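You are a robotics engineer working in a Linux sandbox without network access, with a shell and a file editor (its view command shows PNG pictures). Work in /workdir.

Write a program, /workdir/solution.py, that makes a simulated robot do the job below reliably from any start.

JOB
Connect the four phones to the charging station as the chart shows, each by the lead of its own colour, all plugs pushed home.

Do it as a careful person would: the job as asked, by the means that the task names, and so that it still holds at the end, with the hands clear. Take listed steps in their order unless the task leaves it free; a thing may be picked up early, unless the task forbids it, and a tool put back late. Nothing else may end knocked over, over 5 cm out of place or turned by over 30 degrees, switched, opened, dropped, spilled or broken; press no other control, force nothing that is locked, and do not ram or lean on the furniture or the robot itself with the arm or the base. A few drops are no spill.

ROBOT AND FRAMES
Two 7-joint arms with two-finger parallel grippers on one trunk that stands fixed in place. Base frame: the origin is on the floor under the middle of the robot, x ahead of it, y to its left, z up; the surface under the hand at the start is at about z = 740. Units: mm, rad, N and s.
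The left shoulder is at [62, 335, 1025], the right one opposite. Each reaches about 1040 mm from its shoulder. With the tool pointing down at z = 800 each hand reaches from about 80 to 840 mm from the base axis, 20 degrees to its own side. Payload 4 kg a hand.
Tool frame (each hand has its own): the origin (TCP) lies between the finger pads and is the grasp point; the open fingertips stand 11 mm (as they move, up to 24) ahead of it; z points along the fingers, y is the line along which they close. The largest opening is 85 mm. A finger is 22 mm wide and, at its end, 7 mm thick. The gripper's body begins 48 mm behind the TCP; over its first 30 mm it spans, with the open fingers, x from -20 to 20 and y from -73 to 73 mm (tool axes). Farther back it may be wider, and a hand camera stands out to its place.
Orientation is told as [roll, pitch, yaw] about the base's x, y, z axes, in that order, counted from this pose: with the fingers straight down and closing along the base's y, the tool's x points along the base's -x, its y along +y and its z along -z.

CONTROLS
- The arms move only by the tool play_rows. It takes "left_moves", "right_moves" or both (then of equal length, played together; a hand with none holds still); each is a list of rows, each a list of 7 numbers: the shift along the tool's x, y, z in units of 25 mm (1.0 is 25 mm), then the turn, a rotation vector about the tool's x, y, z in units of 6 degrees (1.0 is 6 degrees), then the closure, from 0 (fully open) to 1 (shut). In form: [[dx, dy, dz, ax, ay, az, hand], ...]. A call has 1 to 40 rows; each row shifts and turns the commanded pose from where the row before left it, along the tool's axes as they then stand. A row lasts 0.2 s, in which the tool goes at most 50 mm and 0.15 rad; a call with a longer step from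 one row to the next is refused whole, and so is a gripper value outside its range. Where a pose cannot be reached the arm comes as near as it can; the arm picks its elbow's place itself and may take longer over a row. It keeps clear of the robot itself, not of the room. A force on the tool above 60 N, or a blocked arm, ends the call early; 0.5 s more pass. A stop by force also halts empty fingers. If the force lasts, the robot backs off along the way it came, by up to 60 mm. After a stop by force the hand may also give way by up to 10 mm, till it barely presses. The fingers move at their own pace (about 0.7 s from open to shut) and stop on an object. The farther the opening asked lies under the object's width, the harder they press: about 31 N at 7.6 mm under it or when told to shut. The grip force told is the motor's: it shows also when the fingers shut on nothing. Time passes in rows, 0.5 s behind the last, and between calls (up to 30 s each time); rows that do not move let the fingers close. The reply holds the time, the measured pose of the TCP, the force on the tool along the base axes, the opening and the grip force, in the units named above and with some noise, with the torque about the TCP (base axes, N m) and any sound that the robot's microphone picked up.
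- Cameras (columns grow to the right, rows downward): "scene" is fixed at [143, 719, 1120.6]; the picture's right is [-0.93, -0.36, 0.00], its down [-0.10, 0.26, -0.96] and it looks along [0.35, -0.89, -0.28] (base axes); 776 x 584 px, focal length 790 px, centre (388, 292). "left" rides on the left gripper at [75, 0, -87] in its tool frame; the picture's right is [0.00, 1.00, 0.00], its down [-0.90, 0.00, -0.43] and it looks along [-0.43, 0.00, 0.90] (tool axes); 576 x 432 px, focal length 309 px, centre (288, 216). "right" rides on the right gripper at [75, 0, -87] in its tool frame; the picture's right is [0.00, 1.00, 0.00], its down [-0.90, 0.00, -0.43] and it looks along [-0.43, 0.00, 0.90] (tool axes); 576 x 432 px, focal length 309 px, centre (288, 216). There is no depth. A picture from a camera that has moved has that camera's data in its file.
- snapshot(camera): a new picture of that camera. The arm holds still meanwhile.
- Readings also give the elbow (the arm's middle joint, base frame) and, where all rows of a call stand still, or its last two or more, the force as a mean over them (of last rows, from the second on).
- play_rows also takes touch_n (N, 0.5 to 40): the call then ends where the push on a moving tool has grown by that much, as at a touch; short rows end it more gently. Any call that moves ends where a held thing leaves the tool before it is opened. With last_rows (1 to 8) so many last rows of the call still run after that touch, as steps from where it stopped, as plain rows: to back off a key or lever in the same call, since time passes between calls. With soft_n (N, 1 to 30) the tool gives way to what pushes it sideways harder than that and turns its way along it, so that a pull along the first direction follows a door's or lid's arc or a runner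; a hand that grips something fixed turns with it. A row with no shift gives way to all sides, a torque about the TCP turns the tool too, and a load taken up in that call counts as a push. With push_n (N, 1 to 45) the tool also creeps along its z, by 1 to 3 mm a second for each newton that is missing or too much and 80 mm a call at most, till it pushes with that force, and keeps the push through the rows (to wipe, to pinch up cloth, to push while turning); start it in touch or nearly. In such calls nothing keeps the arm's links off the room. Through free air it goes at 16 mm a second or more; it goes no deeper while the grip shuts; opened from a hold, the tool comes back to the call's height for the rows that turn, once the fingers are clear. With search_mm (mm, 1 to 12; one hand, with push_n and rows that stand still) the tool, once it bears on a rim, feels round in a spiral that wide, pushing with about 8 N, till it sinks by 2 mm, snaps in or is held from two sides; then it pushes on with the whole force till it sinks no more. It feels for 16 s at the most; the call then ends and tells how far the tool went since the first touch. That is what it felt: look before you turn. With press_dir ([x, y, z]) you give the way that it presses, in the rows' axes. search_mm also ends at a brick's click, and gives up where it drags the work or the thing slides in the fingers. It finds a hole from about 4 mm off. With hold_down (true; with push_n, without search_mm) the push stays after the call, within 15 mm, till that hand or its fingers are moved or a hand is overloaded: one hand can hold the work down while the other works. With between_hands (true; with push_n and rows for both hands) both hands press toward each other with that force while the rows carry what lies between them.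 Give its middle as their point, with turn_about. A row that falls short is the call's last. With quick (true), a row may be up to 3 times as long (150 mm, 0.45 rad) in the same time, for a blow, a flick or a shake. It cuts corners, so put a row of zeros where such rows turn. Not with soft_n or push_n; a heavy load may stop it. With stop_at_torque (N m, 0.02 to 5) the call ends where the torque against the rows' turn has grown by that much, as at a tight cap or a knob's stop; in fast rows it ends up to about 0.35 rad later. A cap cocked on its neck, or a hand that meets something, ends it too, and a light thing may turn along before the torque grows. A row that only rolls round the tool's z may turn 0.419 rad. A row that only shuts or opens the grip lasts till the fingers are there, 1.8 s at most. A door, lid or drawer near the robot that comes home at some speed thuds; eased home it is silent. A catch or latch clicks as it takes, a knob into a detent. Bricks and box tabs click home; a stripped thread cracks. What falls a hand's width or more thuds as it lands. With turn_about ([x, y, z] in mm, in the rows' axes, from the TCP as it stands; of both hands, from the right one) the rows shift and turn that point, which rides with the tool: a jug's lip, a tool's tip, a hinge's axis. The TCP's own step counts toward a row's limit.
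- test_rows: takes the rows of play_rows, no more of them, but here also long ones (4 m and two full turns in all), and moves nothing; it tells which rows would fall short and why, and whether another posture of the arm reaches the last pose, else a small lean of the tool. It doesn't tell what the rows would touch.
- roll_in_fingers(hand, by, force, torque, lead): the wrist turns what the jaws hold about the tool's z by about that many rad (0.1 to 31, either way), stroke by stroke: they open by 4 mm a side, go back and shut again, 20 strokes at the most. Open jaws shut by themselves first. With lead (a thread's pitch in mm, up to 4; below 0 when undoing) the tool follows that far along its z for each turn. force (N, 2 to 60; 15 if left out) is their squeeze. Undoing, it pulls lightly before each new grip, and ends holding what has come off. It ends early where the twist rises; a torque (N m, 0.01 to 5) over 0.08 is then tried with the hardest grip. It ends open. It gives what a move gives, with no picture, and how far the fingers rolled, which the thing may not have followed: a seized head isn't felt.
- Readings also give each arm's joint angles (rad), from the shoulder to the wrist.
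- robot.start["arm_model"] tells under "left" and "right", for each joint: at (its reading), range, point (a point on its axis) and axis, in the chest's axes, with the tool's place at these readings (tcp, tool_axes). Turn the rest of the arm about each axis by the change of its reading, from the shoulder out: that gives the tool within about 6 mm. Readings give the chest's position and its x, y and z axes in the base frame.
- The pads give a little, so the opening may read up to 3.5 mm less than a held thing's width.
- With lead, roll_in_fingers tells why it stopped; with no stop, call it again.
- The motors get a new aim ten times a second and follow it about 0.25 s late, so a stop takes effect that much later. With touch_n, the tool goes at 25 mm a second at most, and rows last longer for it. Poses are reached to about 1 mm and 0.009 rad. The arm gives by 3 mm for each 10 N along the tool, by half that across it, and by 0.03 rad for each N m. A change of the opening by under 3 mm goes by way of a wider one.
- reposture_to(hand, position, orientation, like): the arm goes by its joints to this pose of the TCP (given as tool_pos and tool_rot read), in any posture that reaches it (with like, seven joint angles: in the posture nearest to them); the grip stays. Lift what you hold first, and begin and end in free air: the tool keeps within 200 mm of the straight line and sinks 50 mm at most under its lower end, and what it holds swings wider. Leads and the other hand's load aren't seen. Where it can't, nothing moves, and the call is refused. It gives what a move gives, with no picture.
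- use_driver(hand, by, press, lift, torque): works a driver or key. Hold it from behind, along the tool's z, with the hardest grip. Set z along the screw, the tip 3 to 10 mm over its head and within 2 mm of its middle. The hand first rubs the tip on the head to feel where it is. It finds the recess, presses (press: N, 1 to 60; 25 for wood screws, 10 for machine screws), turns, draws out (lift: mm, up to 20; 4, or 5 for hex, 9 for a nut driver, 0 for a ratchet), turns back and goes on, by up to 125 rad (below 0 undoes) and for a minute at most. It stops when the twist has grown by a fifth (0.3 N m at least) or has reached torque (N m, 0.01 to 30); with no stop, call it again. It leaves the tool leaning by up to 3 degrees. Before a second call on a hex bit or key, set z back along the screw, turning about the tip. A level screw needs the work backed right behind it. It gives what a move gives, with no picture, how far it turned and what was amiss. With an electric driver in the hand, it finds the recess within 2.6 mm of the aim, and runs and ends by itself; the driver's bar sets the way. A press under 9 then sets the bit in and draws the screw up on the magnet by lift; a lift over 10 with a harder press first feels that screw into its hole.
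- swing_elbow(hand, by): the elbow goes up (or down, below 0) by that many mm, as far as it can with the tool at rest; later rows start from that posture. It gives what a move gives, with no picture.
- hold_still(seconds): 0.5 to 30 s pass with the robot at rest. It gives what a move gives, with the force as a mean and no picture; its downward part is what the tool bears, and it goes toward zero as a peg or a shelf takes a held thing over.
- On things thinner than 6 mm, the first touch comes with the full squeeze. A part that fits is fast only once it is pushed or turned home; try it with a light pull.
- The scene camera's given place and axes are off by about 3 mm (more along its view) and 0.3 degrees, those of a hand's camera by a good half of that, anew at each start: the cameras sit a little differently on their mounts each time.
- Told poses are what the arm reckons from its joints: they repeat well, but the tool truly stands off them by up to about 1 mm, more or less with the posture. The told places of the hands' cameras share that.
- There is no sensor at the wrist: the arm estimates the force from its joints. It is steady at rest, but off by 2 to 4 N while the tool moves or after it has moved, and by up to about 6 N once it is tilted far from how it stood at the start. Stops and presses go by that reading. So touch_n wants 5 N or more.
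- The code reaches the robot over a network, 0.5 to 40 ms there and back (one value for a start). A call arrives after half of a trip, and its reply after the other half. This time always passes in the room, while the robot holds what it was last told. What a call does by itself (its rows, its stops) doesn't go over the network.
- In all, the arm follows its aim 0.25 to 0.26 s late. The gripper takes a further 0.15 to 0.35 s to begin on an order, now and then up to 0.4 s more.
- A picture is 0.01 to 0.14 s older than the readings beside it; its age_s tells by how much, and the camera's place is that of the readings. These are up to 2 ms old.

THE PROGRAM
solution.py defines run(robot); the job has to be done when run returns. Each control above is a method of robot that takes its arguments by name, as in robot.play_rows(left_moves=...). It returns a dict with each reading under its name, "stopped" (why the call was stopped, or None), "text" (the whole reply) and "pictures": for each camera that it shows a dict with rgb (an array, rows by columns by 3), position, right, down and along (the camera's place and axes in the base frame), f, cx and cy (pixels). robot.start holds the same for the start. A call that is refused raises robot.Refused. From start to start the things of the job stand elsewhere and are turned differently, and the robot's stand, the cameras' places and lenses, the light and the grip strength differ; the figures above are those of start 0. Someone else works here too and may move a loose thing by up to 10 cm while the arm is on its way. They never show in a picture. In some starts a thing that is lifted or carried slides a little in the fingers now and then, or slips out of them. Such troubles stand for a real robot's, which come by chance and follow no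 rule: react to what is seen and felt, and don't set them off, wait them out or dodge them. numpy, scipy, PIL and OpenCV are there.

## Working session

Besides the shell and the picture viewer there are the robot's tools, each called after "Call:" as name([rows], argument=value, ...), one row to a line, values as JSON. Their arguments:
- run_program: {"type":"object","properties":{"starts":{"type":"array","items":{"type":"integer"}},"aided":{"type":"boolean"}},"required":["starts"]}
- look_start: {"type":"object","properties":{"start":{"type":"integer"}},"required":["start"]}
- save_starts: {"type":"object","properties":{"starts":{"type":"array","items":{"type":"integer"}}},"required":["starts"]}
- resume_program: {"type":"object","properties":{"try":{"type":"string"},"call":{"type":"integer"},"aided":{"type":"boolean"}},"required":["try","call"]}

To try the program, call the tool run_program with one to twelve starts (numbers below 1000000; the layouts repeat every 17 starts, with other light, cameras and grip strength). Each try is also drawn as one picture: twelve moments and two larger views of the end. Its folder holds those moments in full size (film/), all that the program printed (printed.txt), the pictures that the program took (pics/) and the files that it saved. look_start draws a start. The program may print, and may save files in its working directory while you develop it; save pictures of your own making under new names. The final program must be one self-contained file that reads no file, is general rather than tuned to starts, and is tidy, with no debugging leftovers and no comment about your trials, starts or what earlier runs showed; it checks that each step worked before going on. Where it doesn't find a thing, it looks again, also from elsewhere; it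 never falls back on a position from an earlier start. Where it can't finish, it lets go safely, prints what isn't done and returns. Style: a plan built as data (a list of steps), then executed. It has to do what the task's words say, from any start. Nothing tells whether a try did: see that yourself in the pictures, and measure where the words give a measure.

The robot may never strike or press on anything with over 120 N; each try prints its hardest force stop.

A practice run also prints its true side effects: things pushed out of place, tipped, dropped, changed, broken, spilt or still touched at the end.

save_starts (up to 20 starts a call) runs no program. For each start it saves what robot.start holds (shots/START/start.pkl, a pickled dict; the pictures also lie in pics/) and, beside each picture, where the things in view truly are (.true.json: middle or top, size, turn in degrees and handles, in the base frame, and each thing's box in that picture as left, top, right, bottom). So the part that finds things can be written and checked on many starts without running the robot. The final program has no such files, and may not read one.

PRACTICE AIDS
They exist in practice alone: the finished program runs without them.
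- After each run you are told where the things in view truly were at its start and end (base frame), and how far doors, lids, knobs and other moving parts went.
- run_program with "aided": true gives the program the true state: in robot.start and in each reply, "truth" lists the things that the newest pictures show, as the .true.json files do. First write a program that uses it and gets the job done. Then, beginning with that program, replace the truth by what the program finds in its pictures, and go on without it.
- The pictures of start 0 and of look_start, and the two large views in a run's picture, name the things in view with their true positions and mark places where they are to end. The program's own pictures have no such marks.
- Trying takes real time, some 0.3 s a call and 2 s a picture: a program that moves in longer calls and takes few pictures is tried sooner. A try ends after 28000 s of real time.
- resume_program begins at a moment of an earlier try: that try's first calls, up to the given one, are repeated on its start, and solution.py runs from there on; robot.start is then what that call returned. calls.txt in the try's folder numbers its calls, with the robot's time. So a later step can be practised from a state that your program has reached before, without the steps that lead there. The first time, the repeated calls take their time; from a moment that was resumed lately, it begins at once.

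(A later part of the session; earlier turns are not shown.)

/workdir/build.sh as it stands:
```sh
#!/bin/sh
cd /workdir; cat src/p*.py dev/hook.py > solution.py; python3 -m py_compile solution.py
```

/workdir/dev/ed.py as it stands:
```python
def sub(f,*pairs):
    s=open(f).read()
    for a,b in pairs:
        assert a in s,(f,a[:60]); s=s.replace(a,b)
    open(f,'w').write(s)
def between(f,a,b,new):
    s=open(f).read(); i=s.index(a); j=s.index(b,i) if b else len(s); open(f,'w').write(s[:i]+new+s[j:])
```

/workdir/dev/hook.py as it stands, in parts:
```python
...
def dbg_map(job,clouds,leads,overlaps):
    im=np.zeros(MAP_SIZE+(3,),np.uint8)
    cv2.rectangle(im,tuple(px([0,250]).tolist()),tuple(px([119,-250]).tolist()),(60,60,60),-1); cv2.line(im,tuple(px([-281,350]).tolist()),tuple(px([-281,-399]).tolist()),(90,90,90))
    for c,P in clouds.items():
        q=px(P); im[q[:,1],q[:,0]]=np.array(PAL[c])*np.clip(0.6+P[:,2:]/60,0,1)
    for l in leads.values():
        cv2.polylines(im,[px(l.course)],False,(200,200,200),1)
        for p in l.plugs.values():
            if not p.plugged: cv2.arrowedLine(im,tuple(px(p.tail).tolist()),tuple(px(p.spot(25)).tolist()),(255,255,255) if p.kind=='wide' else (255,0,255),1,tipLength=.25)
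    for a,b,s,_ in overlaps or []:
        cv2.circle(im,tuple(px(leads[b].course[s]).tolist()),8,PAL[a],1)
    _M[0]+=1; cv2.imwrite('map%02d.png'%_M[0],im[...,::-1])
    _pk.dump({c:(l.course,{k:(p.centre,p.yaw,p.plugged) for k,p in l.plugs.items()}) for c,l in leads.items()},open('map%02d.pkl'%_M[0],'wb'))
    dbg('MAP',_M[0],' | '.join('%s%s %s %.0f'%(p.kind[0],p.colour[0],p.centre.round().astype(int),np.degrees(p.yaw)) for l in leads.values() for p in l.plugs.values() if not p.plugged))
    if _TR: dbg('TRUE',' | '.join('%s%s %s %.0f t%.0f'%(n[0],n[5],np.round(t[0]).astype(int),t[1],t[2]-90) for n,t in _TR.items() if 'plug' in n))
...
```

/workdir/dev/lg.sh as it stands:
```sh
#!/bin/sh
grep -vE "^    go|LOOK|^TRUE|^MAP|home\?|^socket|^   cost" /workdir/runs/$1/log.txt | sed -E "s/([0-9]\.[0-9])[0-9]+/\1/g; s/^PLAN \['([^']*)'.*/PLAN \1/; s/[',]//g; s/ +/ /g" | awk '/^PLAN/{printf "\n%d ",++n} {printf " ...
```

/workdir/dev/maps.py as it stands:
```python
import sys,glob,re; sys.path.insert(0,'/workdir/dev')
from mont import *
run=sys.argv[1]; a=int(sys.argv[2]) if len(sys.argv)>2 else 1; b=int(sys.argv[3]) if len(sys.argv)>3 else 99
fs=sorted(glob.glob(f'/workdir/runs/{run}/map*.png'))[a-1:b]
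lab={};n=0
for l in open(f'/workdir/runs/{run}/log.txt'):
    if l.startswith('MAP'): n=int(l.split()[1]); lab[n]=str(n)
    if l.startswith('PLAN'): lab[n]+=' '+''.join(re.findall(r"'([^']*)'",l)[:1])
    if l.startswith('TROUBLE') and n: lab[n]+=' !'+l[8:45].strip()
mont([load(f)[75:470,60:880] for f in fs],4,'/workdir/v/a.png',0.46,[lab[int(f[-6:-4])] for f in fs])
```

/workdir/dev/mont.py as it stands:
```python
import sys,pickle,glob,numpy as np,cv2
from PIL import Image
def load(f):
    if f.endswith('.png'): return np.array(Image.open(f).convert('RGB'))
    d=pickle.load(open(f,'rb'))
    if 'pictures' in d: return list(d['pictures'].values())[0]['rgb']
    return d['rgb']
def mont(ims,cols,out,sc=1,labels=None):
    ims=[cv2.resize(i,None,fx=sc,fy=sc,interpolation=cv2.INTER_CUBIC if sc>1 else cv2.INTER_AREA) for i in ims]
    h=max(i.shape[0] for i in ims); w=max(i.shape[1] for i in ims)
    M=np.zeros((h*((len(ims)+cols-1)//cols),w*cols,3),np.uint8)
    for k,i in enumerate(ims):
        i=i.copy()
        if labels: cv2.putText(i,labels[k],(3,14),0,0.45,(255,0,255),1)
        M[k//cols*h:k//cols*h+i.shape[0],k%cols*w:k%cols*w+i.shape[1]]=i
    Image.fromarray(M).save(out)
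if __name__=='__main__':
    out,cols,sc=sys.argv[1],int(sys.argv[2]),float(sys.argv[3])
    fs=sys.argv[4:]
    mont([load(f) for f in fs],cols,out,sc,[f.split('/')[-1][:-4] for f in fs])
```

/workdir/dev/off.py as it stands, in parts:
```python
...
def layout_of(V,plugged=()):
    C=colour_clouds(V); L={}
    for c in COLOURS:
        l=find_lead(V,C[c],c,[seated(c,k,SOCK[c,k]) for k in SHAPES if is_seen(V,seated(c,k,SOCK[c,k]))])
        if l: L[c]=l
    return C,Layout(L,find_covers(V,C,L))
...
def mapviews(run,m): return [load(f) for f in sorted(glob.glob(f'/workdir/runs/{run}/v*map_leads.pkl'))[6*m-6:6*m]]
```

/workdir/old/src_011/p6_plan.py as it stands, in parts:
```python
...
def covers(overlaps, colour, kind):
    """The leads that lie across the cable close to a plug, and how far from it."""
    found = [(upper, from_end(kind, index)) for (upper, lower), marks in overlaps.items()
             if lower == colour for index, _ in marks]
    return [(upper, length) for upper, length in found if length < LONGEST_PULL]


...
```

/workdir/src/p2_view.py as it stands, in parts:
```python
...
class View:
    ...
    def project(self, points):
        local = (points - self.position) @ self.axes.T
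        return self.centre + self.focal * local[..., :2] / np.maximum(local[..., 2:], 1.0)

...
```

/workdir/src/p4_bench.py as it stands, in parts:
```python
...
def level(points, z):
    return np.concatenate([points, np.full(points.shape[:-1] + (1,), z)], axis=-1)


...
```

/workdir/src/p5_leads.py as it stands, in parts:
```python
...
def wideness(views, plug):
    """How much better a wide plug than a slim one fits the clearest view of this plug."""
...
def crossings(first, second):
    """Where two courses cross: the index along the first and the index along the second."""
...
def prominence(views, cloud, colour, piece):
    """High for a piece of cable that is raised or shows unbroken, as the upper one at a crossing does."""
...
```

Call:
run_program(starts=[3,9], aided=true)

```text
start 3: the program crashed; ended at 91 s after 45 calls; force stops 0; side effects: none; picture: runs/016_start3/film.png
truly, at the start (base frame, mm): red lead middle [269.0, -187.0, 742.0]; wide red plug middle [329.0, -84.0, 744.0], turned -55.0 degrees; slim red plug middle [386.0, -166.0, 743.0], turned -55.0 degrees; green lead middle [341.0, 53.0, 742.0]; wide green plug middle [451.0, 97.0, 744.0], turned -93.0 degrees; slim green plug middle [445.0, -2.0, 743.0], turned -93.0 degrees; yellow lead middle [352.0, -315.0, 742.0]; wide yellow plug middle [451.0, -249.0, 744.0], turned -81.0 degrees; slim yellow plug middle [466.0, -348.0, 743.0], turned -81.0 degrees; blue lead middle [331.0, 88.0, 743.0]; wide blue plug middle [442.0, 131.0, 744.0], turned -93.0 degrees; slim blue plug middle [436.0, 32.0, 743.0], turned -93.0 degrees; return label middle [468.0, -455.0, 815.0], turned -90.0 degrees; blue cased phone middle [546.0, -273.0, 771.0], turned -90.0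 degrees; label feeder middle [516.0, -455.0, 777.0], turned -90.0 degrees; yellow cased phone middle [546.0, -193.0, 771.0], turned -90.0 degrees
truly, at the end (base frame, mm): red lead middle [269.0, -187.0, 742.0]; wide red plug middle [329.0, -84.0, 744.0], turned -55.0 degrees; slim red plug middle [386.0, -166.0, 743.0], turned -55.0 degrees; green lead middle [341.0, 53.0, 742.0]; wide green plug middle [451.0, 97.0, 744.0], turned -93.0 degrees; slim green plug middle [445.0, -2.0, 743.0], turned -93.0 degrees; yellow lead middle [352.0, -315.0, 742.0]; wide yellow plug middle [451.0, -249.0, 744.0], turned -81.0 degrees; slim yellow plug middle [466.0, -348.0, 743.0], turned -81.0 degrees; blue lead middle [331.0, 88.0, 743.0]; wide blue plug middle [442.0, 131.0, 744.0], turned -93.0 degrees; slim blue plug middle [436.0, 32.0, 743.0], turned -93.0 degrees; return label middle [468.0, -455.0, 815.0], turned -90.0 degrees; label feeder middle [516.0, -455.0, 777.0], turned -90.0 degrees; foam-packed phone middle [320.0, -495.0, 748.0], turned 0.0 degrees; slim charger middle [320.0, -405.0, 748.0], turned 0.0 degrees
chart: red to port 2, green to port 4, yellow to port 1, blue to port 5
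Traceback (most recent call last):
  File "solution.py", line 1459, in run
    step()
    ~~~~^^
  File "solution.py", line 1437, in connect_leads
    self.map_leads()
    ~~~~~~~~~~~~~~^^
  File "solution.py", line 1326, in map_leads
    dbg_map(self, clouds, *self.layout)
    ~~~~~~~^^^^^^^^^^^^^^^^^^^^^^^^^^^^
  File "solution.py", line 1506, in dbg_map
    for (a,b),L in (overlaps or {}).items():
                   ^^^^^^^^^^^^^^^^^^^^^^
AttributeError: 'list' object has no attribute 'items'

start 9: the program crashed; ended at 66 s after 40 calls; force stops 0; side effects: none; picture: runs/016_start9/film.png
truly, at the start (base frame, mm): red lead middle [299.0, -32.0, 742.0]; wide red plug middle [404.0, 16.0, 744.0], turned -87.0 degrees; slim red plug middle [409.0, -84.0, 743.0], turned -92.0 degrees; green lead middle [337.0, 200.0, 742.0]; wide green plug middle [406.0, 297.0, 744.0], turned -60.0 degrees; slim green plug middle [455.0, 210.0, 743.0], turned -60.0 degrees; yellow lead middle [379.0, -45.0, 743.0]; wide yellow plug middle [494.0, -7.0, 744.0], turned -98.0 degrees; slim yellow plug middle [479.0, -106.0, 743.0], turned -98.0 degrees; blue lead middle [317.0, 0.0, 743.0]; wide blue plug middle [423.0, 52.0, 744.0], turned -89.0 degrees; slim blue plug middle [426.0, -48.0, 743.0], turned -89.0 degrees; return label middle [518.0, -355.0, 815.0], turned -90.0 degrees; red cased phone middle [596.0, 243.0, 771.0], turned -90.0 degrees; green cased phone middle [596.0, 163.0, 771.0], turned -90.0 degrees; blue cased phone middle [596.0, -173.0, 771.0], turned -90.0 degrees
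truly, at the end (base frame, mm): red lead middle [299.0, -32.0, 742.0]; wide red plug middle [404.0, 16.0, 744.0], turned -87.0 degrees; slim red plug middle [409.0, -84.0, 743.0], turned -92.0 degrees; green lead middle [337.0, 200.0, 742.0]; wide green plug middle [406.0, 297.0, 744.0], turned -60.0 degrees; slim green plug middle [455.0, 210.0, 743.0], turned -60.0 degrees; yellow lead middle [379.0, -45.0, 743.0]; wide yellow plug middle [494.0, -7.0, 744.0], turned -98.0 degrees; slim yellow plug middle [479.0, -106.0, 743.0], turned -98.0 degrees; blue lead middle [317.0, 0.0, 743.0]; wide blue plug middle [423.0, 52.0, 744.0], turned -89.0 degrees; slim blue plug middle [426.0, -48.0, 743.0], turned -89.0 degrees; return label middle [518.0, -355.0, 815.0], turned -90.0 degrees; label feeder middle [566.0, -355.0, 777.0], turned -90.0 degrees; teal mailer left inner wall middle [397.0, -500.0, 741.0], turned to -0.0 degrees (shut 90.0, open 0.0); teal mailer left wall top middle [397.0, -532.0, 741.0], turned to -0.0 degrees (shut 90.0, open 0.0)
truly, parts that move: teal mailer left inner wall turns from 90 (shut) to 0 (open) degrees: -0 at the start, -0 to -0 on the way, -0 at the end; teal mailer left wall top turns from 90 (shut) to 0 (open) degrees: -0 at the start, -0 to -0 on the way, -0 at the end
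chart: red to port 2, green to port 4, yellow to port 1, blue to port 5
Traceback (most recent call last):
  File "solution.py", line 1459, in run
    step()
    ~~~~^^
  File "solution.py", line 1437, in connect_leads
    self.map_leads()
    ~~~~~~~~~~~~~~^^
  File "solution.py", line 1326, in map_leads
    dbg_map(self, clouds, *self.layout)
    ~~~~~~~^^^^^^^^^^^^^^^^^^^^^^^^^^^^
  File "solution.py", line 1506, in dbg_map
    for (a,b),L in (overlaps or {}).items():
                   ^^^^^^^^^^^^^^^^^^^^^^
AttributeError: 'list' object has no attribute 'items'
```

```bash
cd /workdir/dev && python3 - <<'EOF'
from ed import *
s=open('hook.py').read()
if 'overlaps or {}' in s:
    sub('hook.py',("""    for (a,b),L in (overlaps or {}).items():
        for s in L: cv2.circle""","""    for a,b,s,_ in overlaps or []:
        cv2.circle"""))
EOF
cd .. && sh build.sh && python3 -c "import ast;ast.parse(open('solution.py').read())"; grep -n "overlaps or" solution.py
```

```text
1506:    for a,b,s,_ in overlaps or []:
```

Call:
run_program(starts=[3,9], aided=true)

```text
start 3: the program ran to its end; ended at 918 s after 562 calls; force stops 0; side effects: none; picture: runs/017_start3/film.png
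truly, at the start (base frame, mm): red lead middle [269.0, -187.0, 742.0]; wide red plug middle [329.0, -84.0, 744.0], turned -55.0 degrees; slim red plug middle [386.0, -166.0, 743.0], turned -55.0 degrees; green lead middle [341.0, 53.0, 742.0]; wide green plug middle [451.0, 97.0, 744.0], turned -93.0 degrees; slim green plug middle [445.0, -2.0, 743.0], turned -93.0 degrees; yellow lead middle [352.0, -315.0, 742.0]; wide yellow plug middle [451.0, -249.0, 744.0], turned -81.0 degrees; slim yellow plug middle [466.0, -348.0, 743.0], turned -81.0 degrees; blue lead middle [331.0, 88.0, 743.0]; wide blue plug middle [442.0, 131.0, 744.0], turned -93.0 degrees; slim blue plug middle [436.0, 32.0, 743.0], turned -93.0 degrees; return label middle [468.0, -455.0, 815.0], turned -90.0 degrees; blue cased phone middle [546.0, -273.0, 771.0], turned -90.0 degrees; label feeder middle [516.0, -455.0, 777.0], turned -90.0 degrees; yellow cased phone middle [546.0, -193.0, 771.0], turned -90.0 degrees
truly, at the end (base frame, mm): red lead middle [378.0, 56.0, 771.0]; wide red plug middle [466.0, -33.0, 774.0], turned -90.0 degrees; slim red plug middle [467.0, 144.0, 771.0], turned -90.0 degrees; green lead middle [386.0, -13.0, 758.0]; wide green plug middle [467.0, -97.0, 774.0], turned -90.0 degrees; slim green plug middle [467.0, 63.0, 771.0], turned -90.0 degrees; yellow lead middle [368.0, -97.0, 756.0]; wide yellow plug middle [467.0, -1.0, 774.0], turned -90.0 degrees; slim yellow plug middle [467.0, -193.0, 771.0], turned -90.0 degrees; blue lead middle [364.0, -200.0, 755.0]; wide blue plug middle [467.0, -129.0, 774.0], turned -90.0 degrees; slim blue plug middle [468.0, -273.0, 771.0], turned -90.0 degrees; return label middle [468.0, -455.0, 815.0], turned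 -90.0 degrees; label feeder middle [516.0, -455.0, 777.0], turned -90.0 degrees; foam-packed phone middle [320.0, -495.0, 748.0], turned 0.0 degrees; slim charger middle [320.0, -405.0, 748.0], turned 0.0 degrees
chart: red to port 2, green to port 4, yellow to port 1, blue to port 5
END 8 maps 17

start 9: the program ran to its end; ended at 811 s after 525 calls; force stops 0; side effects: none; picture: runs/017_start9/film.png
truly, at the start (base frame, mm): red lead middle [299.0, -32.0, 742.0]; wide red plug middle [404.0, 16.0, 744.0], turned -87.0 degrees; slim red plug middle [409.0, -84.0, 743.0], turned -92.0 degrees; green lead middle [337.0, 200.0, 742.0]; wide green plug middle [406.0, 297.0, 744.0], turned -60.0 degrees; slim green plug middle [455.0, 210.0, 743.0], turned -60.0 degrees; yellow lead middle [379.0, -45.0, 743.0]; wide yellow plug middle [494.0, -7.0, 744.0], turned -98.0 degrees; slim yellow plug middle [479.0, -106.0, 743.0], turned -98.0 degrees; blue lead middle [317.0, 0.0, 743.0]; wide blue plug middle [423.0, 52.0, 744.0], turned -89.0 degrees; slim blue plug middle [426.0, -48.0, 743.0], turned -89.0 degrees; return label middle [518.0, -355.0, 815.0], turned -90.0 degrees; red cased phone middle [596.0, 243.0, 771.0], turned -90.0 degrees; green cased phone middle [596.0, 163.0, 771.0], turned -90.0 degrees; blue cased phone middle [596.0, -173.0, 771.0], turned -90.0 degrees
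truly, at the end (base frame, mm): red lead middle [436.0, 149.0, 762.0]; wide red plug middle [517.0, 67.0, 774.0], turned -90.0 degrees; slim red plug middle [517.0, 243.0, 771.0], turned -90.0 degrees; green lead middle [424.0, 87.0, 768.0]; wide green plug middle [516.0, 3.0, 774.0], turned -91.0 degrees; slim green plug middle [517.0, 163.0, 771.0], turned -90.0 degrees; yellow lead middle [419.0, 0.0, 754.0]; wide yellow plug middle [517.0, 99.0, 774.0], turned -90.0 degrees; slim yellow plug middle [517.0, -93.0, 771.0], turned -90.0 degrees; blue lead middle [414.0, -100.0, 754.0]; wide blue plug middle [517.0, -29.0, 774.0], turned -90.0 degrees; slim blue plug middle [517.0, -173.0, 771.0], turned -90.0 degrees; return label middle [518.0, -355.0, 815.0], turned -90.0 degrees; label feeder middle [566.0, -355.0, 777.0], turned -90.0 degrees; teal mailer left inner wall middle [397.0, -500.0, 741.0], turned to -0.0 degrees (shut 90.0, open 0.0); teal mailer left wall top middle [397.0, -532.0, 741.0], turned to -0.0 degrees (shut 90.0, open 0.0)
truly, parts that move: teal mailer left inner wall turns from 90 (shut) to 0 (open) degrees: -0 at the start, -0 to -0 on the way, -0 at the end; teal mailer left wall top turns from 90 (shut) to 0 (open) degrees: -0 at the start, -0 to -0 on the way, -0 at the end
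chart: red to port 2, green to port 4, yellow to port 1, blue to port 5
END 8 maps 16
```

```bash
cd /workdir; sed -i 's/|^   cost"/|^   cost|covers \\[\\]"/' dev/lg.sh; sh dev/lg.sh 017_start3 260; sh dev/lg.sh 017_start9 260; python3 dev/maps.py 017_start3; cp v/a.png v/b.png; python3 dev/maps.py 017_start9
```

```text
 covers [(green blue 37 0.7)] |
1 LEAD-g@292 | pinch [-196.7 95.6] 2.1 -2.3 2.9 | covers [(green blue 27 0.7)] |
2 LEAD-r@-104 | pinch [-257.6 -157.4] 2.1 -0.0 2.9 | covers [(green blue 27 0.7)] |
3 LEAD-g@160 | pinch [-253.3 327.7] -1.8 -0.4 2.1 |
4 LEAD-g@160 | pinch [-240.6 165.9] 1.4 -1.3 2.9 |
5 in-sg | fit [-95.6 128.8 2.4 0.3 0. ] 0.8 21.8 | ends [-15. 11.8] h 21.3 w 12.0 | sl [0.2 0.2] so [-0.6 -0.3 0. ] 0.7 | P -0.2 True |
6 in-wg | fit [-98.0 190.4 2.2 -0.3 0. ] 0.8 18.7 | ends [-17. 12.4] h 19.8 w 16.0 | sl [0.8 1.2] so [-0.9 -0.3 0. ] 0.8 | P -0.6 True |
7 LEAD-b@270 | pinch [-209.7 275.6] -1.4 -3.7 2.9 |
8 in-wr | fit [-86.8 -69.3 3.5 -0.3 0. ] 0.8 21.8 | ends [-17. 12.2] h 20.2 w 16.0 | sl [0. 0.6] so [-1.5 0. 0. ] 0.7 | P -0.7 True |
9 in-sr | fit [ -77.0 -137.4 2.1 -0.4 0. ] 0.8 21.8 | ends [-15.6 11.2] h 21.3 w 12.0 | sl [0.2 0. ] so [-2.7 -0.9 0. ] 0.7 | P 1.9 False | sl [0.2 0.6] so None 0.0 | P 0.8 True |
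10 hop-wy@-89 | fit [ -29.3 -184.4 3.9 0.1 0. ] 0.8 21.8 | ends [-16.4 13.6] h 20.1 w 16.0 |
11 LEAD-y@-104 | pinch [-192.3 -218.9] 2.1 -0.1 2.9 |
12 in-sy | fit [ -81.0 -146.4 3.5 0.1 0. ] 0.8 21.8 | ends [-14.6 12.6] h 21.3 w 12.0 | sl [0.6 0.2] so [-0.6 0. 0. ] 0.8 | P -1.5 True |
13 in-wy | fit [-89.8 -63.2 4.0 -0.3 0. ] 0.9 21.8 | ends [-16. 14.] h 20.2 w 16.0 | sl [0. 0.2] so [-1.2 -0.3 0. ] 0.6 | P -0.3 True |
14 LEAD-b@-214 | pinch [-246.3 273.4] -1.5 -2.2 2.5 |
15 in-wb | fit [ -88.2 -166.8 3.7 -0.3 0. ] 0.8 21.8 | ends [-17. 12.4] h 19.7 w 16.0 | sl [-0.4 0.2] so [-1.5 0. 0. ] 0.8 | P -0.8 True |
16 in-sb | fit [ -79.5 -246.9 2.3 -0.4 0. ] 0.8 21.8 | ends [-14.6 12.2] h 22.2 w 12.0 | sl [ 0.2 -0.2] so [-0.6 -0.3 0. ] 0.7 | P -0.9 True |
17 [] |

 covers [(yellow red 50 0.7) (blue red 22 0.7) (yellow blue 46 0.7)] |
1 LEAD-y@-258 | pinch [-204.0 -63.6] -1.9 0.5 2.7 | covers [(blue red 22 0.7)] |
2 LEAD-b@-214 | pinch [-266.8 -60.1] -1.0 1.6 2.7 | covers [(blue yellow 23 0.7)] |
3 LEAD-g@292 | pinch [-243.1 130.9] 2.0 -1.1 2.4 | covers [(blue yellow 23 0.7)] |
4 in-wr | fit [-124.3 -19.7 3.3 0.0 0. ] 0.9 21.8 | ends [-17.6 11.8] h 20.3 w 15.9 | sl [0. 0.2] so [ 0.3 -0.3 0. ] 0.9 | P -0.8 True | covers [(blue yellow 23 0.7)] |
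5 in-sr | fit [-115.0 -116.1 2.9 -0.5 0. ] 0.9 19.9 | ends [-15.4 11.4] h 20.7 w 11.9 | sl [0.6 0.4] so [0.3 0.3 0. ] 0.9 | P -0.4 True | covers [(blue yellow 23 0.7)] |
6 LEAD-b@248 | pinch [-247.0 -193.4] 1.6 -1.9 2.7 | covers [(blue green 34 0.8)] |
7 LEAD-y@-38 | pinch [-254.6 -263.5] 1.4 -0.8 2.7 | covers [(blue green 35 0.8)] |
8 in-wy | fit [-86.9 8.1 4.3 -0.4 0. ] 0.9 21.8 | ends [-17. 13.] h 20.4 w 15.9 | sl [0. 0.4] so [ 0.3 -0.3 0. ] 0.8 | P -1.2 True | covers [(blue green 34 0.8)] |
9 in-sy | fit [-74.8 -68.3 3.8 -0.1 0. ] 0.9 21.8 | ends [-14.4 13. ] h 20.9 w 11.9 | sl [ 0.2 -0.4] so [0. 0.6 0. ] 0.8 | P -0.7 True | covers [(blue green 34 0.8)] |
10 LEAD-b@-214 | pinch [-247. 239.7] -1.3 0.8 2.7 |
11 in-sg | fit [-83.6 249.4 2.9 0.2 0. ] 0.8 21.8 | ends [-14.2 12.8] h 21.0 w 12.4 | sl [0. 0.] so [-0.3 -0.6 0. ] 0.8 | P -1.3 True |
12 lift-wg@238 | pinch [-124.6 302.0] 0.7 -1.0 2.7 |
13 in-wg | fit [-84.9 241.1 3.6 0.0 0. ] 0.9 21.8 | ends [-16.2 13. ] h 20.3 w 15.9 | sl [0. 0.6] so [0. 0. 0.] 0.8 | P -1.2 True |
14 in-wb | fit [ -86.3 -174.8 5.0 -0.4 0. ] 0.9 21.8 | ends [-16.8 13.2] h 20.2 w 15.9 | sl [0.6 1. ] so [0.6 0. 0. ] 0.8 | P -1.0 True |
15 in-sb | fit [ -77.7 -250.3 3.4 -0.5 0. ] 0.9 21.8 | ends [-15.4 11.8] h 20.8 w 11.9 | sl [0.4 0. ] so [0. 0. 0.] 0.8 | P -0.6 True |
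16 [] |
```

View /workdir/v/b.png

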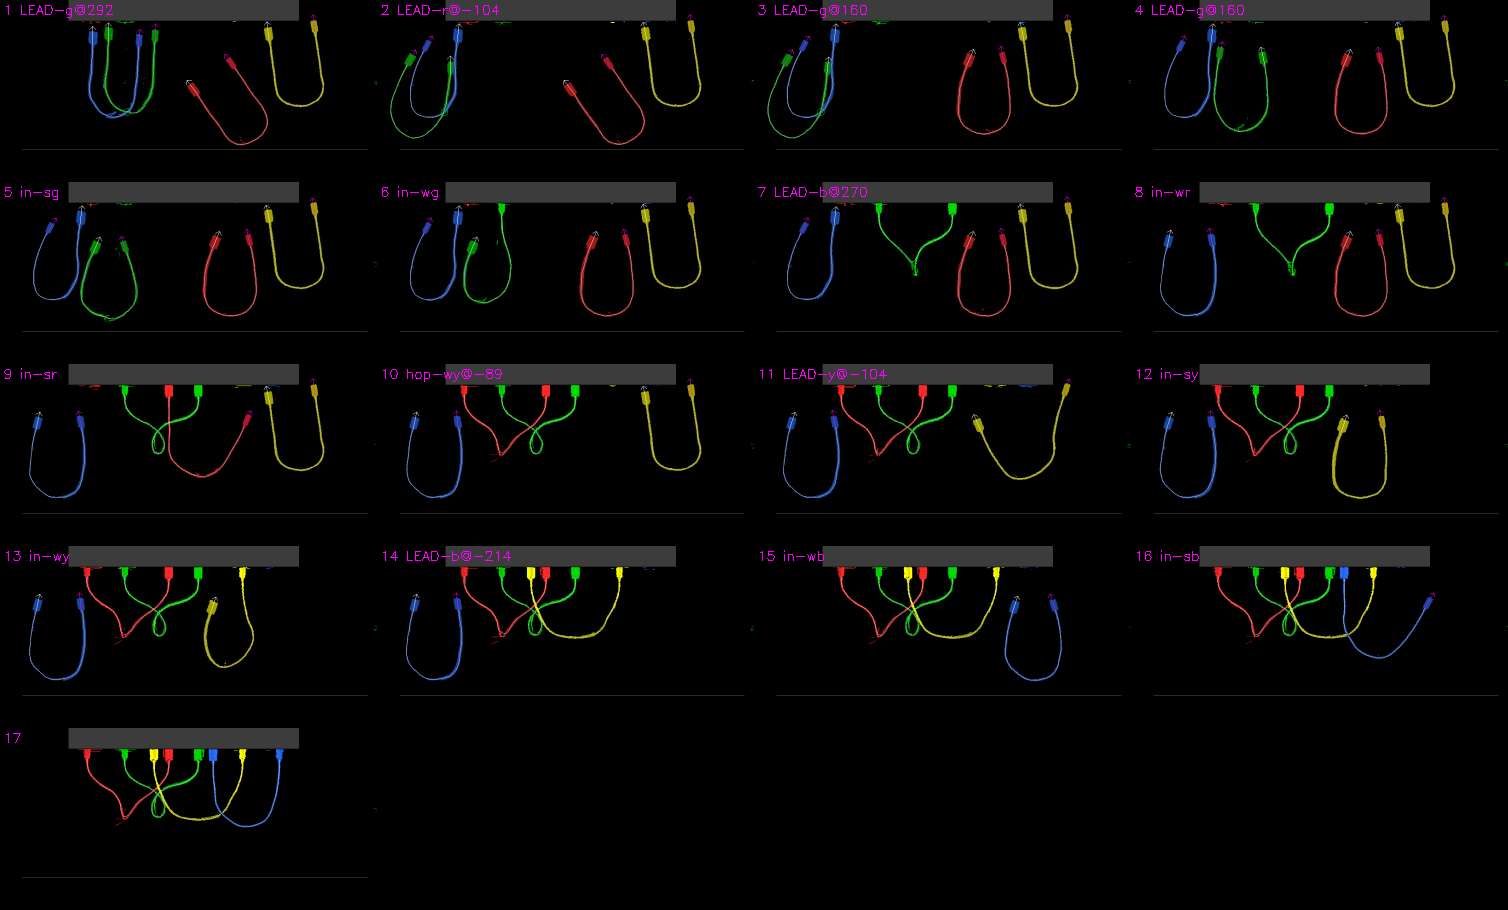

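View /workdir/v/a.png

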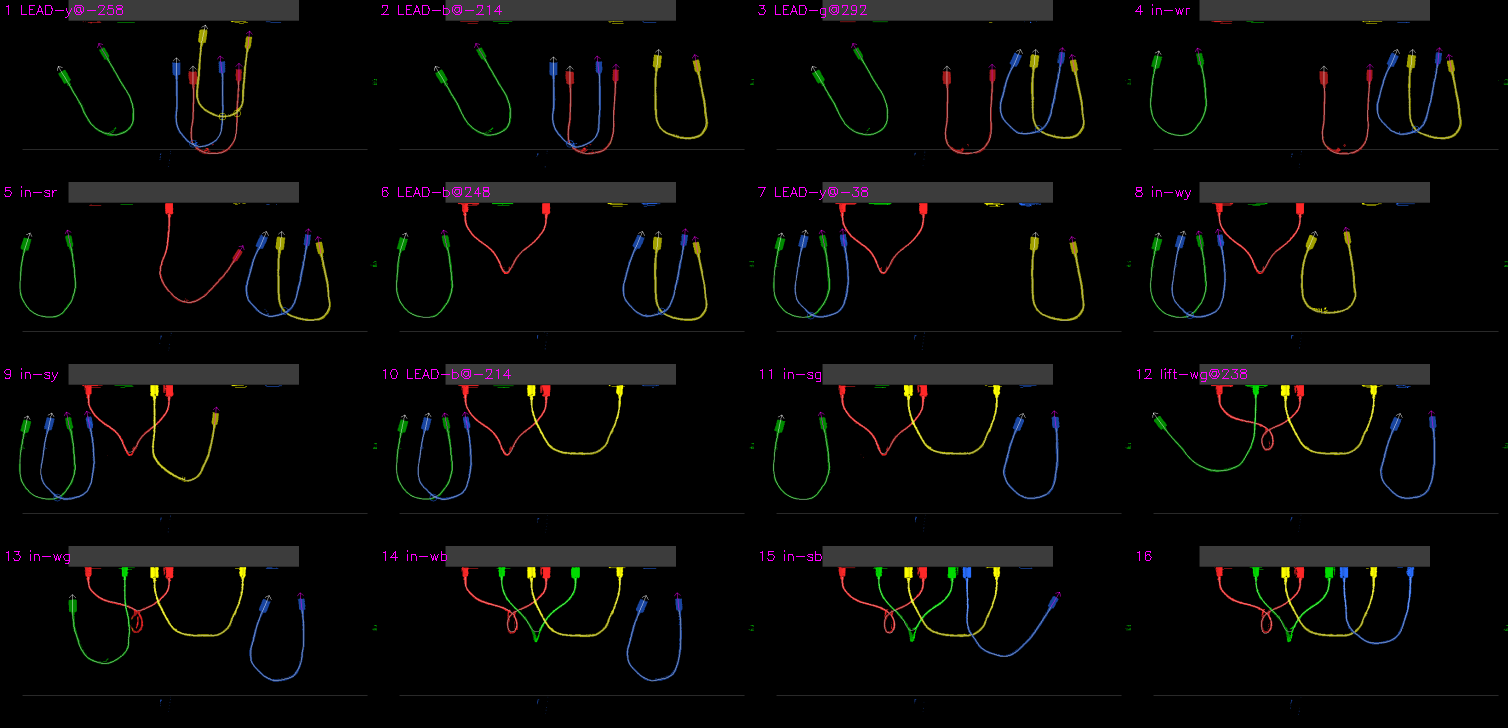

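```bash
cd /workdir && grep -n -A22 "^PLAN" runs/017_start3/log.txt | sed -n 1,16p | cut -c1-230; grep -n -B14 -A12 "press short 1.9" runs/017_start3/log.txt | cut -c1-230; cd dev; cat > t.py <<'EOF'
from off import *
V=mapviews('017_start3',1); C,Lo=layout_of(V); print(Lo.covers)
c=Lo.covers[0]; p=np.r_[Lo.leads[c.lower].course[c.index],3]
ims=[]
for v in V:
    q=v.project(p).astype(int)
    if 30<q[0]<546 and 30<q[1]<400: ims.append(v.rgb[q[1]-30:q[1]+30,q[0]-30:q[0]+30].astype(np.uint8))
V=mapviews('017_start3',2); C,Lo=layout_of(V)
for pl in Lo.leads['green'].loose:
  print(pl,pl.centre,wideness(V,pl))
  for v in V:
    q=v.project(pl.centre).astype(int)
    if 30<q[0]<546 and 30<q[1]<400: ims.append(v.rgb[q[1]-30:q[1]+30,q[0]-30:q[0]+30].astype(np.uint8)); print('  ',v.position,wideness([v],pl))
mont(ims,6,'/workdir/v/a.png',4)
EOF
python3 t.py
```

```text
43:PLAN ['LEAD-g@292', 'LEAD-b@270', 'in-wr', 'in-sr', 'LEAD-y@-104', 'in-sy', 'in-wy', 'LEAD-b@-214', 'in-wb', 'in-sb', 'in-sg', 'in-wg']
44-    go l t=90.6 [-239.37  157.36  100.      2.17    0.      0.  ] err [-0.25 -0.02 -1.1   0.39 -0.4   0.  ] F [0.3, -1.6, -1.7] w 85.1  q [ 0.9  0.3 -0.1  2.3  0.1  0.5 -0. ] 
45-  LOOK v017_l_pinch_cable
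46-    go l t=92.5 [-194.9    96.92   54.3     2.17    0.      0.  ] err [ 0.46  0.26 -1.2   0.19 -0.4   0.2 ] F [0.8, 1.8, 0.4] w 12.3  q [ 0.9  0.6 -0.1  2.1  0.1  0.5 -0. ] 
47-    go l t=93.7 [-194.9    96.92   36.3     2.17    0.      0.  ] err [-0.34 -0.04  0.2   0.19 -0.4   0.2 ] F [1.9, -0.3, 0.1] w 12.3  q [ 0.9  0.6 -0.1  2.1  0.1  0.4 -0.1] 
48-    go l t=94.8 [-194.9    96.92   24.3     2.17    0.      0.  ] err [-0.14 -0.54  0.7   0.19 -0.4   0.2 ] F [1.2, -0.2, -1.5] w 12.3  q [ 0.9  0.6 -0.1  2.1  0.1  0.4 -0.1] 
49-    go l t=95.9 [-194.9    96.92   24.3     2.17    0.      0.  ] err [-0.24 -0.54  0.6   0.19 -0.4   0.2 ] F [0.4, 0.7, -2.3] w 2.9  q [ 0.9  0.6 -0.1  2.1  0.1  0.4 -0.1] 
50-   pinch [-196.79   95.62] 2.174474648776327 -2.301083356988278 2.9
51-    go l t=105.4 [-81.82 108.65 309.     2.17   0.    -0.  ] err [-1.17 -0.68  1.5   0.39 -0.4   0.2 ] F [1.4, -0.3, -2.2] w 2.9  q [ 0.6  0.3 -0.1  1.5  0.   1.4  0.2] 
52-    go l t=110.3 [-80.   292.   254.     1.57   0.    -0.  ] err [-1.43 -0.83  1.1   0.46 -0.2   0.  ] F [-0.7, -1.3, -0.9] w 2.9  q [ 0.3  0.2 -0.   1.9  0.   1.1  1.2] 
53-    go l t=120.6 [-222.12  290.3    29.77    1.57   -0.07    0.12] err [-1.52 -0.42  0.23 -0.04 -0.07 -0.25] F [2.2, 0.0, -2.1] w 2.9  q [ 0.5  0.5 -0.   2.5  0.   0.3  1. ] 
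54-    go l t=121.7 [-222.12  290.3    29.77    1.57   -0.07    0.12] err [-1.52 -0.42  0.43 -0.04 -0.07 -0.25] F [2.5, 0.5, -1.1] w 13.7  q [ 0.5  0.5 -0.   2.5  0.   0.3  1. ] 
55-    go l t=122.9 [-222.12  290.3   100.      1.57   -0.07    0.12] err [-1.42 -1.02  0.8  -0.04  0.13 -0.35] F [1.3, -0.2, -0.9] w 13.7  q [ 0.5  0.3 -0.1  2.4  0.   0.6  1. ] 
56-    go l t=126.6 [-130.31  190.    174.04    0.      0.45    0.  ] err [-0.89 -0.55  0.76  0.14  0.2  -0.2 ] F [0.6, -1.4, -1.1] w 85.1  q [ 0.1  0.6 -0.5  1.7  0.   1.3  2.5] 
57-  LOOK v018_l_map_leads
58-    go l t=127.8 [ -9.44 210.   194.36   0.     0.05   0.  ] err [-0.68 -0.09  0.74  0.14 -0.1  -0.4 ] F [1.6, 0.3, -0.1] w 85.1  q [ 0.1  0.5 -0.4  1.6  0.2  1.1  2.5] 
314-  LOOK v082_r___init__
315-    go r t=533.1 [ -80.05 -136.19   63.25   -0.41    0.      0.  ] err [-0.11 -0.88  0.75  0.31  0.2   0.  ] F [-0.9, 2.0, -1.5] w 22.0  q [-0.2  0.7 -0.8  2.1  0.8  0.7  1.6] 
316-  LOOK v083_r___init__
317-   fit [ -77.12 -137.47    3.25] [ -77.02 -137.48    2.19   -0.41    0.  ] 0.8774199410880075 21.8
318-    go r t=534.8 [ -79.95 -136.2    36.3    -0.41    0.      0.  ] err [-0.01  0.63 -0.3   0.38  0.2   0.  ] F [-1.1, -0.8, -0.4] w 22.0  q [-0.2  0.7 -0.7  2.1  0.9  0.6  1.5] 
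319-    go r t=535.9 [ -79.95 -136.2    24.3    -0.41    0.      0.  ] err [ 0.09  0.23 -0.    0.38  0.2   0.  ] F [-2.5, -0.3, 0.2] w 22.0  q [-0.1  0.8 -0.7  2.1  0.9  0.6  1.5] 
320-    go r t=538.0 [ -79.95 -136.2    24.3    -0.41    0.      0.  ] err [0.59 0.73 0.3  0.38 0.   0.  ] F [-0.9, -1.9, 2.1] w 12.0  q [-0.1  0.8 -0.7  2.1  0.9  0.6  1.5] 
321-  LOOK v084_r___init__
322-   ends [-15.6  11.2] height 21.35000000000002 width 12.0
323-    go r t=544.2 [-34.2  208.94  52.25   0.     0.     0.  ] err [ 0.77  0.96 -1.35 -0.37 -0.3   0.  ] F [-1.6, 0.2, -0.7] w 12.0  q [ 0.5  1.1 -0.9  1.2  0.8  1.2  1.8] 
324-  LOOK v085_r_insert
325-   slide [0.2 0. ] socket [-2.7 -0.9  0. ] 0.7090578
326-    go r t=545.3 [-25.1  208.04  52.25   0.     0.     0.  ] err [-0.03 -0.33  0.25 -0.37 -0.3   0.  ] F [-0.9, 0.7, -1.5] w 12.0  q [ 0.5  1.1 -0.9  1.1  0.8  1.2  1.8] 
327-    go r t=547.6 [ -7.6  208.04  52.25   0.     0.     0.  ] err [-9.63  0.18 -0.55  0.23  1.4  -0.5 ] F [-13.9, -1.7, -0.5] w 12.0  q [ 0.5  1.1 -0.9  1.1  0.8  1.2  1.8] 
328:   press short 1.9282232968870083 False
329-    go r t=548.7 [-16.73 208.04  52.25   0.     0.     0.  ] err [-0.6  -0.02 -0.25 -0.37 -0.2   0.  ] F [-2.0, 2.0, -2.8] w 12.0  q [ 0.5  1.1 -0.9  1.1  0.8  1.2  1.8] 
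330-    go r t=550.1 [-36.1  208.04  52.25   0.     0.     0.  ] err [-0.83  0.25  0.65 -0.37 -0.2   0.  ] F [-1.1, -0.1, -1.0] w 12.0  q [ 0.5  1.1 -0.9  1.2  0.8  1.2  1.8] 
331-  LOOK v086_r_insert
332-   slide [0.2 0.6] socket None 0.098440036
333-    go r t=551.3 [-23.   208.94  54.05   0.     0.     0.  ] err [ 0.87 -0.53 -0.35 -0.37 -0.2  -0.2 ] F [-1.8, -0.2, -2.4] w 12.0  q [ 0.5  1.1 -0.9  1.1  0.8  1.2  1.8] 
334-    go r t=553.7 [ -5.5  208.94  54.05   0.     0.     0.  ] err [-8.53 -0.52 -0.75 -0.07  1.4  -0.7 ] F [-13.2, -4.5, -0.1] w 12.0 snap q [ 0.5  1.1 -0.9  1.1  0.8  1.2  1.8] 
335-   press short 0.8288324767117619 True
336-    go r t=554.8 [-13.53 208.94  54.05   0.     0.     0.  ] err [-0.8  -0.62 -0.85 -0.37  0.   -0.2 ] F [-3.2, -0.5, -2.3] w 12.0  q [ 0.5  1.1 -0.8  1.1  0.8  1.2  1.8] 
337-    go r t=556.1 [-13.53 208.94  54.05   0.     0.     0.  ] err [ 0.2  -0.22 -0.35 -0.37  0.   -0.2 ] F [-0.8, 0.3, -1.0] w 19.9  q [ 0.5  1.1 -0.8  1.1  0.8  1.2  1.8] 
338-    go r t=557.5 [-16.53 208.94  99.05   0.     0.     0.  ] err [-0.9  -0.32  0.25 -0.37  0.    0.  ] F [-2.2, 0.4, -2.2] w 19.9  q [ 0.5  1.1 -0.9  1.1  0.8  1.3  1.8] 
339-    go r t=559.0 [-15.92   0.   181.15   0.     0.27   0.  ] err [-0.73 -0.68  0.05  0.33 -0.1   0.9 ] F [-0.7, 0.4, -0.7] w 84.7  q [ 0.   0.9 -1.1  1.3  0.6  1.5  2.1] 
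340-  LOOK v087_r_map_leads
[Cover(upper='green', lower='blue', index=np.int64(37), certainty=np.float64(0.695771841208142))]
the wide green plug [-102.    240.      3.25] -0.09715223812949177
   [-161.62  188.28  285.21] -0.09715223812949177
   [-81.5  208.69 284.87] -0.08707158118686215
the slim green plug [-86. 328.   4.] -0.1898506357773511
   [-161.62  188.28  285.21] -7.735793397463873
   [-81.5  208.69 284.87] -0.1898506357773511
```

View /workdir/v/a.png

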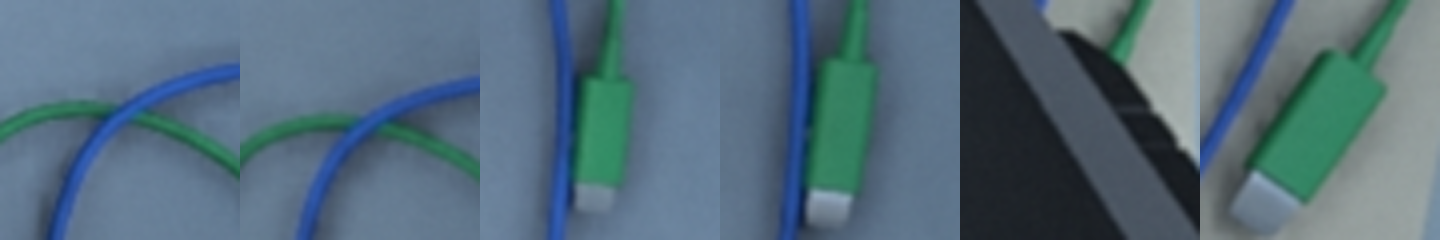

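```bash
cd /workdir/dev; cat > t.py <<'EOF'
from off import *
V=mapviews('017_start3',1); C,Lo=layout_of(V); L=Lo.leads
ims=[]
def crop(v,p,extra=()):
    q=v.project(p).astype(int)
    if not(30<q[0]<546 and 30<q[1]<400): return
    s=np.s_[q[1]-30:q[1]+30,q[0]-30:q[0]+30]
    a=cv2.resize(v.rgb[s].astype(np.uint8),None,fx=4,fy=4,interpolation=0)
    for e in extra:
        for t in v.project(e): cv2.circle(a,tuple(((t-q+30.5)*4).astype(int).tolist()),2,(255,255,255),-1)
    ims.append(a)
    ims.append(cv2.resize((np.clip(np.stack([v.strength[0][s],v.strength[1][s],v.strength[3][s]],-1),0,1)*255).astype(np.uint8),None,fx=4,fy=4,interpolation=0))
    print(v.position,v.mat,[float(v.strength[i][s].max()) for i in range(4)])
(i,j),=crossings(L['green'].course,L['blue'].course)
for c,k in (('green',i),('blue',j)):
    pc=L[c].course[k-1:k+3]; print(c,prominence(V,C[c],c,pc),np.median(C[c][np.argsort(np.linalg.norm(C[c][:,:2]-pc.mean(0),axis=1))[:60],2]))
for v in V: crop(v,np.r_[L['green'].course[i],2],[level(L['green'].course[i-1:i+3],2),level(L['blue'].course[j-1:j+3],2)])
V=mapviews('017_start3',2)
for v in V: crop(v,np.array([-86,328,4.]))
mont(ims,6,'/workdir/v/a.png',1)
EOF
python3 t.py
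```

```text
green 1.4666666666666686 16.80000000000001
blue 0.7708948 1.8000000000000114
[-160.42   -0.64  283.94] [125. 149. 173.] [-0.0, 0.7397067546844482, -0.0, 0.8659376502037048]
[-159.92  189.48  284.51] [101. 122. 143.] [0.005623892415314913, 0.7025061249732971, 0.0057642096653580666, 0.8638609051704407]
[-161.62  188.28  285.21] [101. 122. 143.] [0.16248542070388794, 0.7745593786239624, 0.221498504281044, 0.4784242808818817]
[-81.5  208.69 284.87] [101. 122. 143.] [0.16004179418087006, 0.8701310157775879, 0.21435868740081787, 0.7867556810379028]
```

View /workdir/v/a.png

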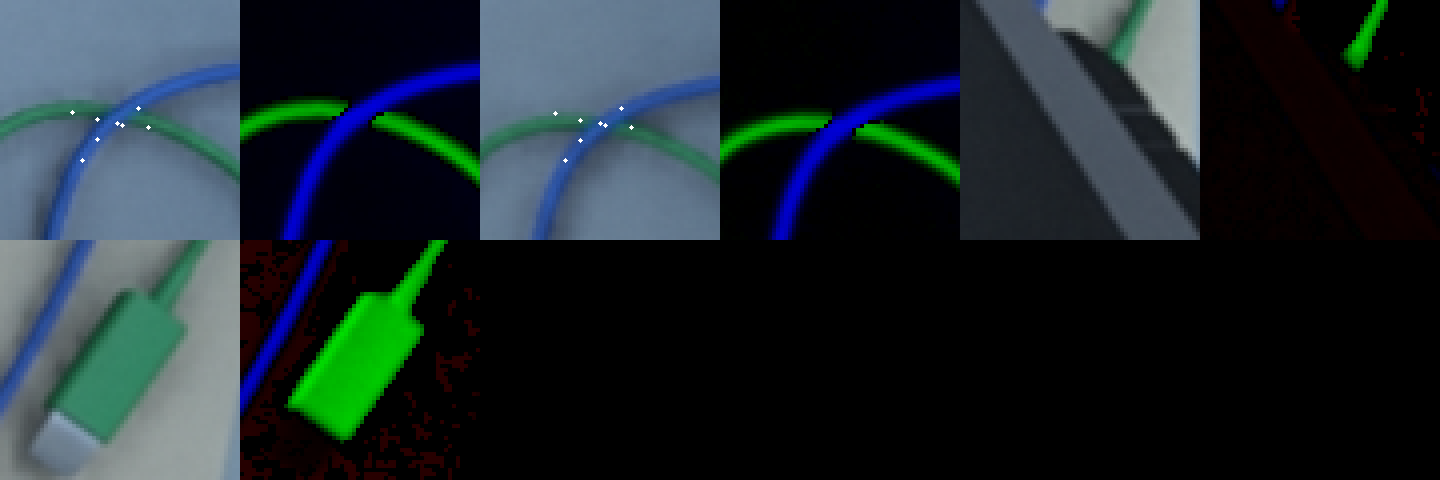

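```bash
cd /workdir; grep -E "^(MAP|TRUE)" runs/017_start3/log.txt | sed -n 3,8p | cut -c1-250; grep -A12 "pinch \[-253" runs/017_start3/log.txt | cut -c1-260; python3 dev/mont.py v/a.png 3 0.9 runs/017_start3/v084* runs/017_start3/v085* runs/017_start3/v086*
```

```text
MAP 2 wr [-150  -22    4] 36 | sr [ -94 -104    3] 36 | wg [-102  240    3] 0 | sg [-86 328   4] -30 | wy [ -28 -184    4] 12 | sy [ -12 -284    3] 6 | wb [-32 224   4] -6 | sb [-56 292   3] -30
TRUE wr [-146  -20    4] 35 t0 | sr [ -89 -101    3] 35 t0 | wg [-84 323   4] -30 t0 | sg [-100  238    4] -7 t0 | wy [ -24 -184    4] 9 t0 | sy [  -9 -283    3] 9 t0 | wb [-30 222   4] 173 t0 | sb [-55 289   3] 153 t0
MAP 3 wr [-86 -68   4] -24 | sr [ -80 -142    3] 12 | wg [-104  240    3] -6 | sg [-86 328   4] -30 | wy [ -28 -184    4] 12 | sy [ -12 -284    3] 6 | wb [-32 224   4] -6 | sb [-56 292   3] -30
TRUE wr [-82 -71   4] -21 t0 | sr [ -77 -141    3] 14 t0 | wg [-84 323   4] -30 t0 | sg [-100  238    4] -7 t0 | wy [ -24 -184    4] 9 t0 | sy [  -9 -283    3] 9 t0 | wb [-30 222   4] 173 t0 | sb [-55 289   3] 153 t0
MAP 4 wr [-86 -68   4] -24 | sr [ -82 -142    3] 12 | wg [-82 112   4] 12 | sg [-70 206   3] -12 | wy [ -28 -184    4] 12 | sy [ -14 -284    3] 6 | wb [-32 224   4] -6 | sb [-56 292   3] -24
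TRUE wr [-83 -70   4] -21 t0 | sr [ -78 -140    3] 14 t0 | wg [-77 114   4] 192 t0 | sg [-66 206   3] 171 t0 | wy [ -25 -183    4] 9 t0 | sy [ -10 -282    3] 9 t0 | wb [-29 223   4] 173 t0 | sb [-53 290   3] 153 t0
   pinch [-253.39  327.79] -1.8338170883890919 -0.4867918793908393 2.1
    go r t=229.7 [-144.37  295.54  308.88   -1.83    0.1     0.02] err [ 0.52  0.    1.42  0.22 -0.24 -0.09] F [-1.1, 1.0, -2.0] w 2.1  q [ 1.   0.7 -0.2  0.8  0.1  1.5  0.1] 
    go r t=235.9 [-80.   160.   254.    -4.71  -0.    -0.  ] err [ 0.24 -0.77  0.2   0.15 -0.4   0.2 ] F [-1.6, -0.5, 1.6] w 2.1  q [ 1.1  0.6  0.4  1.2 -0.2  1.4 -2.3] 
    go r t=246.2 [-225.    160.     30.     -4.71   -0.     -0.  ] err [-0.77  0.44  0.2   0.15 -0.4   0.2 ] F [-2.3, 0.2, -0.7] w 2.1  q [ 1.4  0.8  0.3  1.8 -0.4  0.7 -2.4] 
    go r t=247.5 [-225.    160.     30.     -4.71   -0.     -0.  ] err [ 0.23  0.44 -0.    0.15 -0.4   0.2 ] F [-2.5, -0.2, -0.7] w 14.1  q [ 1.4  0.8  0.3  1.8 -0.4  0.7 -2.4] 
    go r t=248.8 [-225.    160.    100.     -4.71   -0.     -0.  ] err [-0.56 -0.26  0.8   0.15 -0.4   0.2 ] F [-1.8, -0.1, -1.6] w 14.1  q [ 1.4  0.6  0.4  1.7 -0.3  0.8 -2.4] 
    go r t=256.5 [-15.92   0.   181.15   0.     0.27   0.  ] err [-0.23  0.62  0.15  0.13  0.1   0.2 ] F [-2.0, 1.6, -1.5] w 85.1  q [ 0.   0.9 -1.   1.3  0.5  1.5  2.2] 
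  LOOK v032_r_map_leads
    go r t=257.7 [-130.31    0.    174.04    0.      0.45    0.  ] err [-1.04  0.36 -0.04 -0.37 -0.5  -0.2 ] F [-0.9, 0.3, 0.0] w 85.1  q [-0.   0.9 -1.   1.6  0.4  1.4  2.1] 
  LOOK v033_r_map_leads
    go r t=259.5 [-130.31 -190.    174.04    0.      0.45    0.  ] err [-0.89 -0.04 -0.34 -0.27 -0.2   0.2 ] F [-2.1, -0.4, -1.5] w 85.1  q [-0.5  0.8 -1.1  1.8  0.4  1.4  2.4] 
  LOOK v034_r_map_leads
    go r t=261.5 [  -9.44 -210.    194.36    0.      0.05    0.  ] err [-0.42  0.03 -0.36 -0.07  0.4   0.2 ] F [-0.9, 0.1, -1.2] w 85.1  q [-0.6  0.7 -1.1  1.7  0.6  1.2  2.4] 
```

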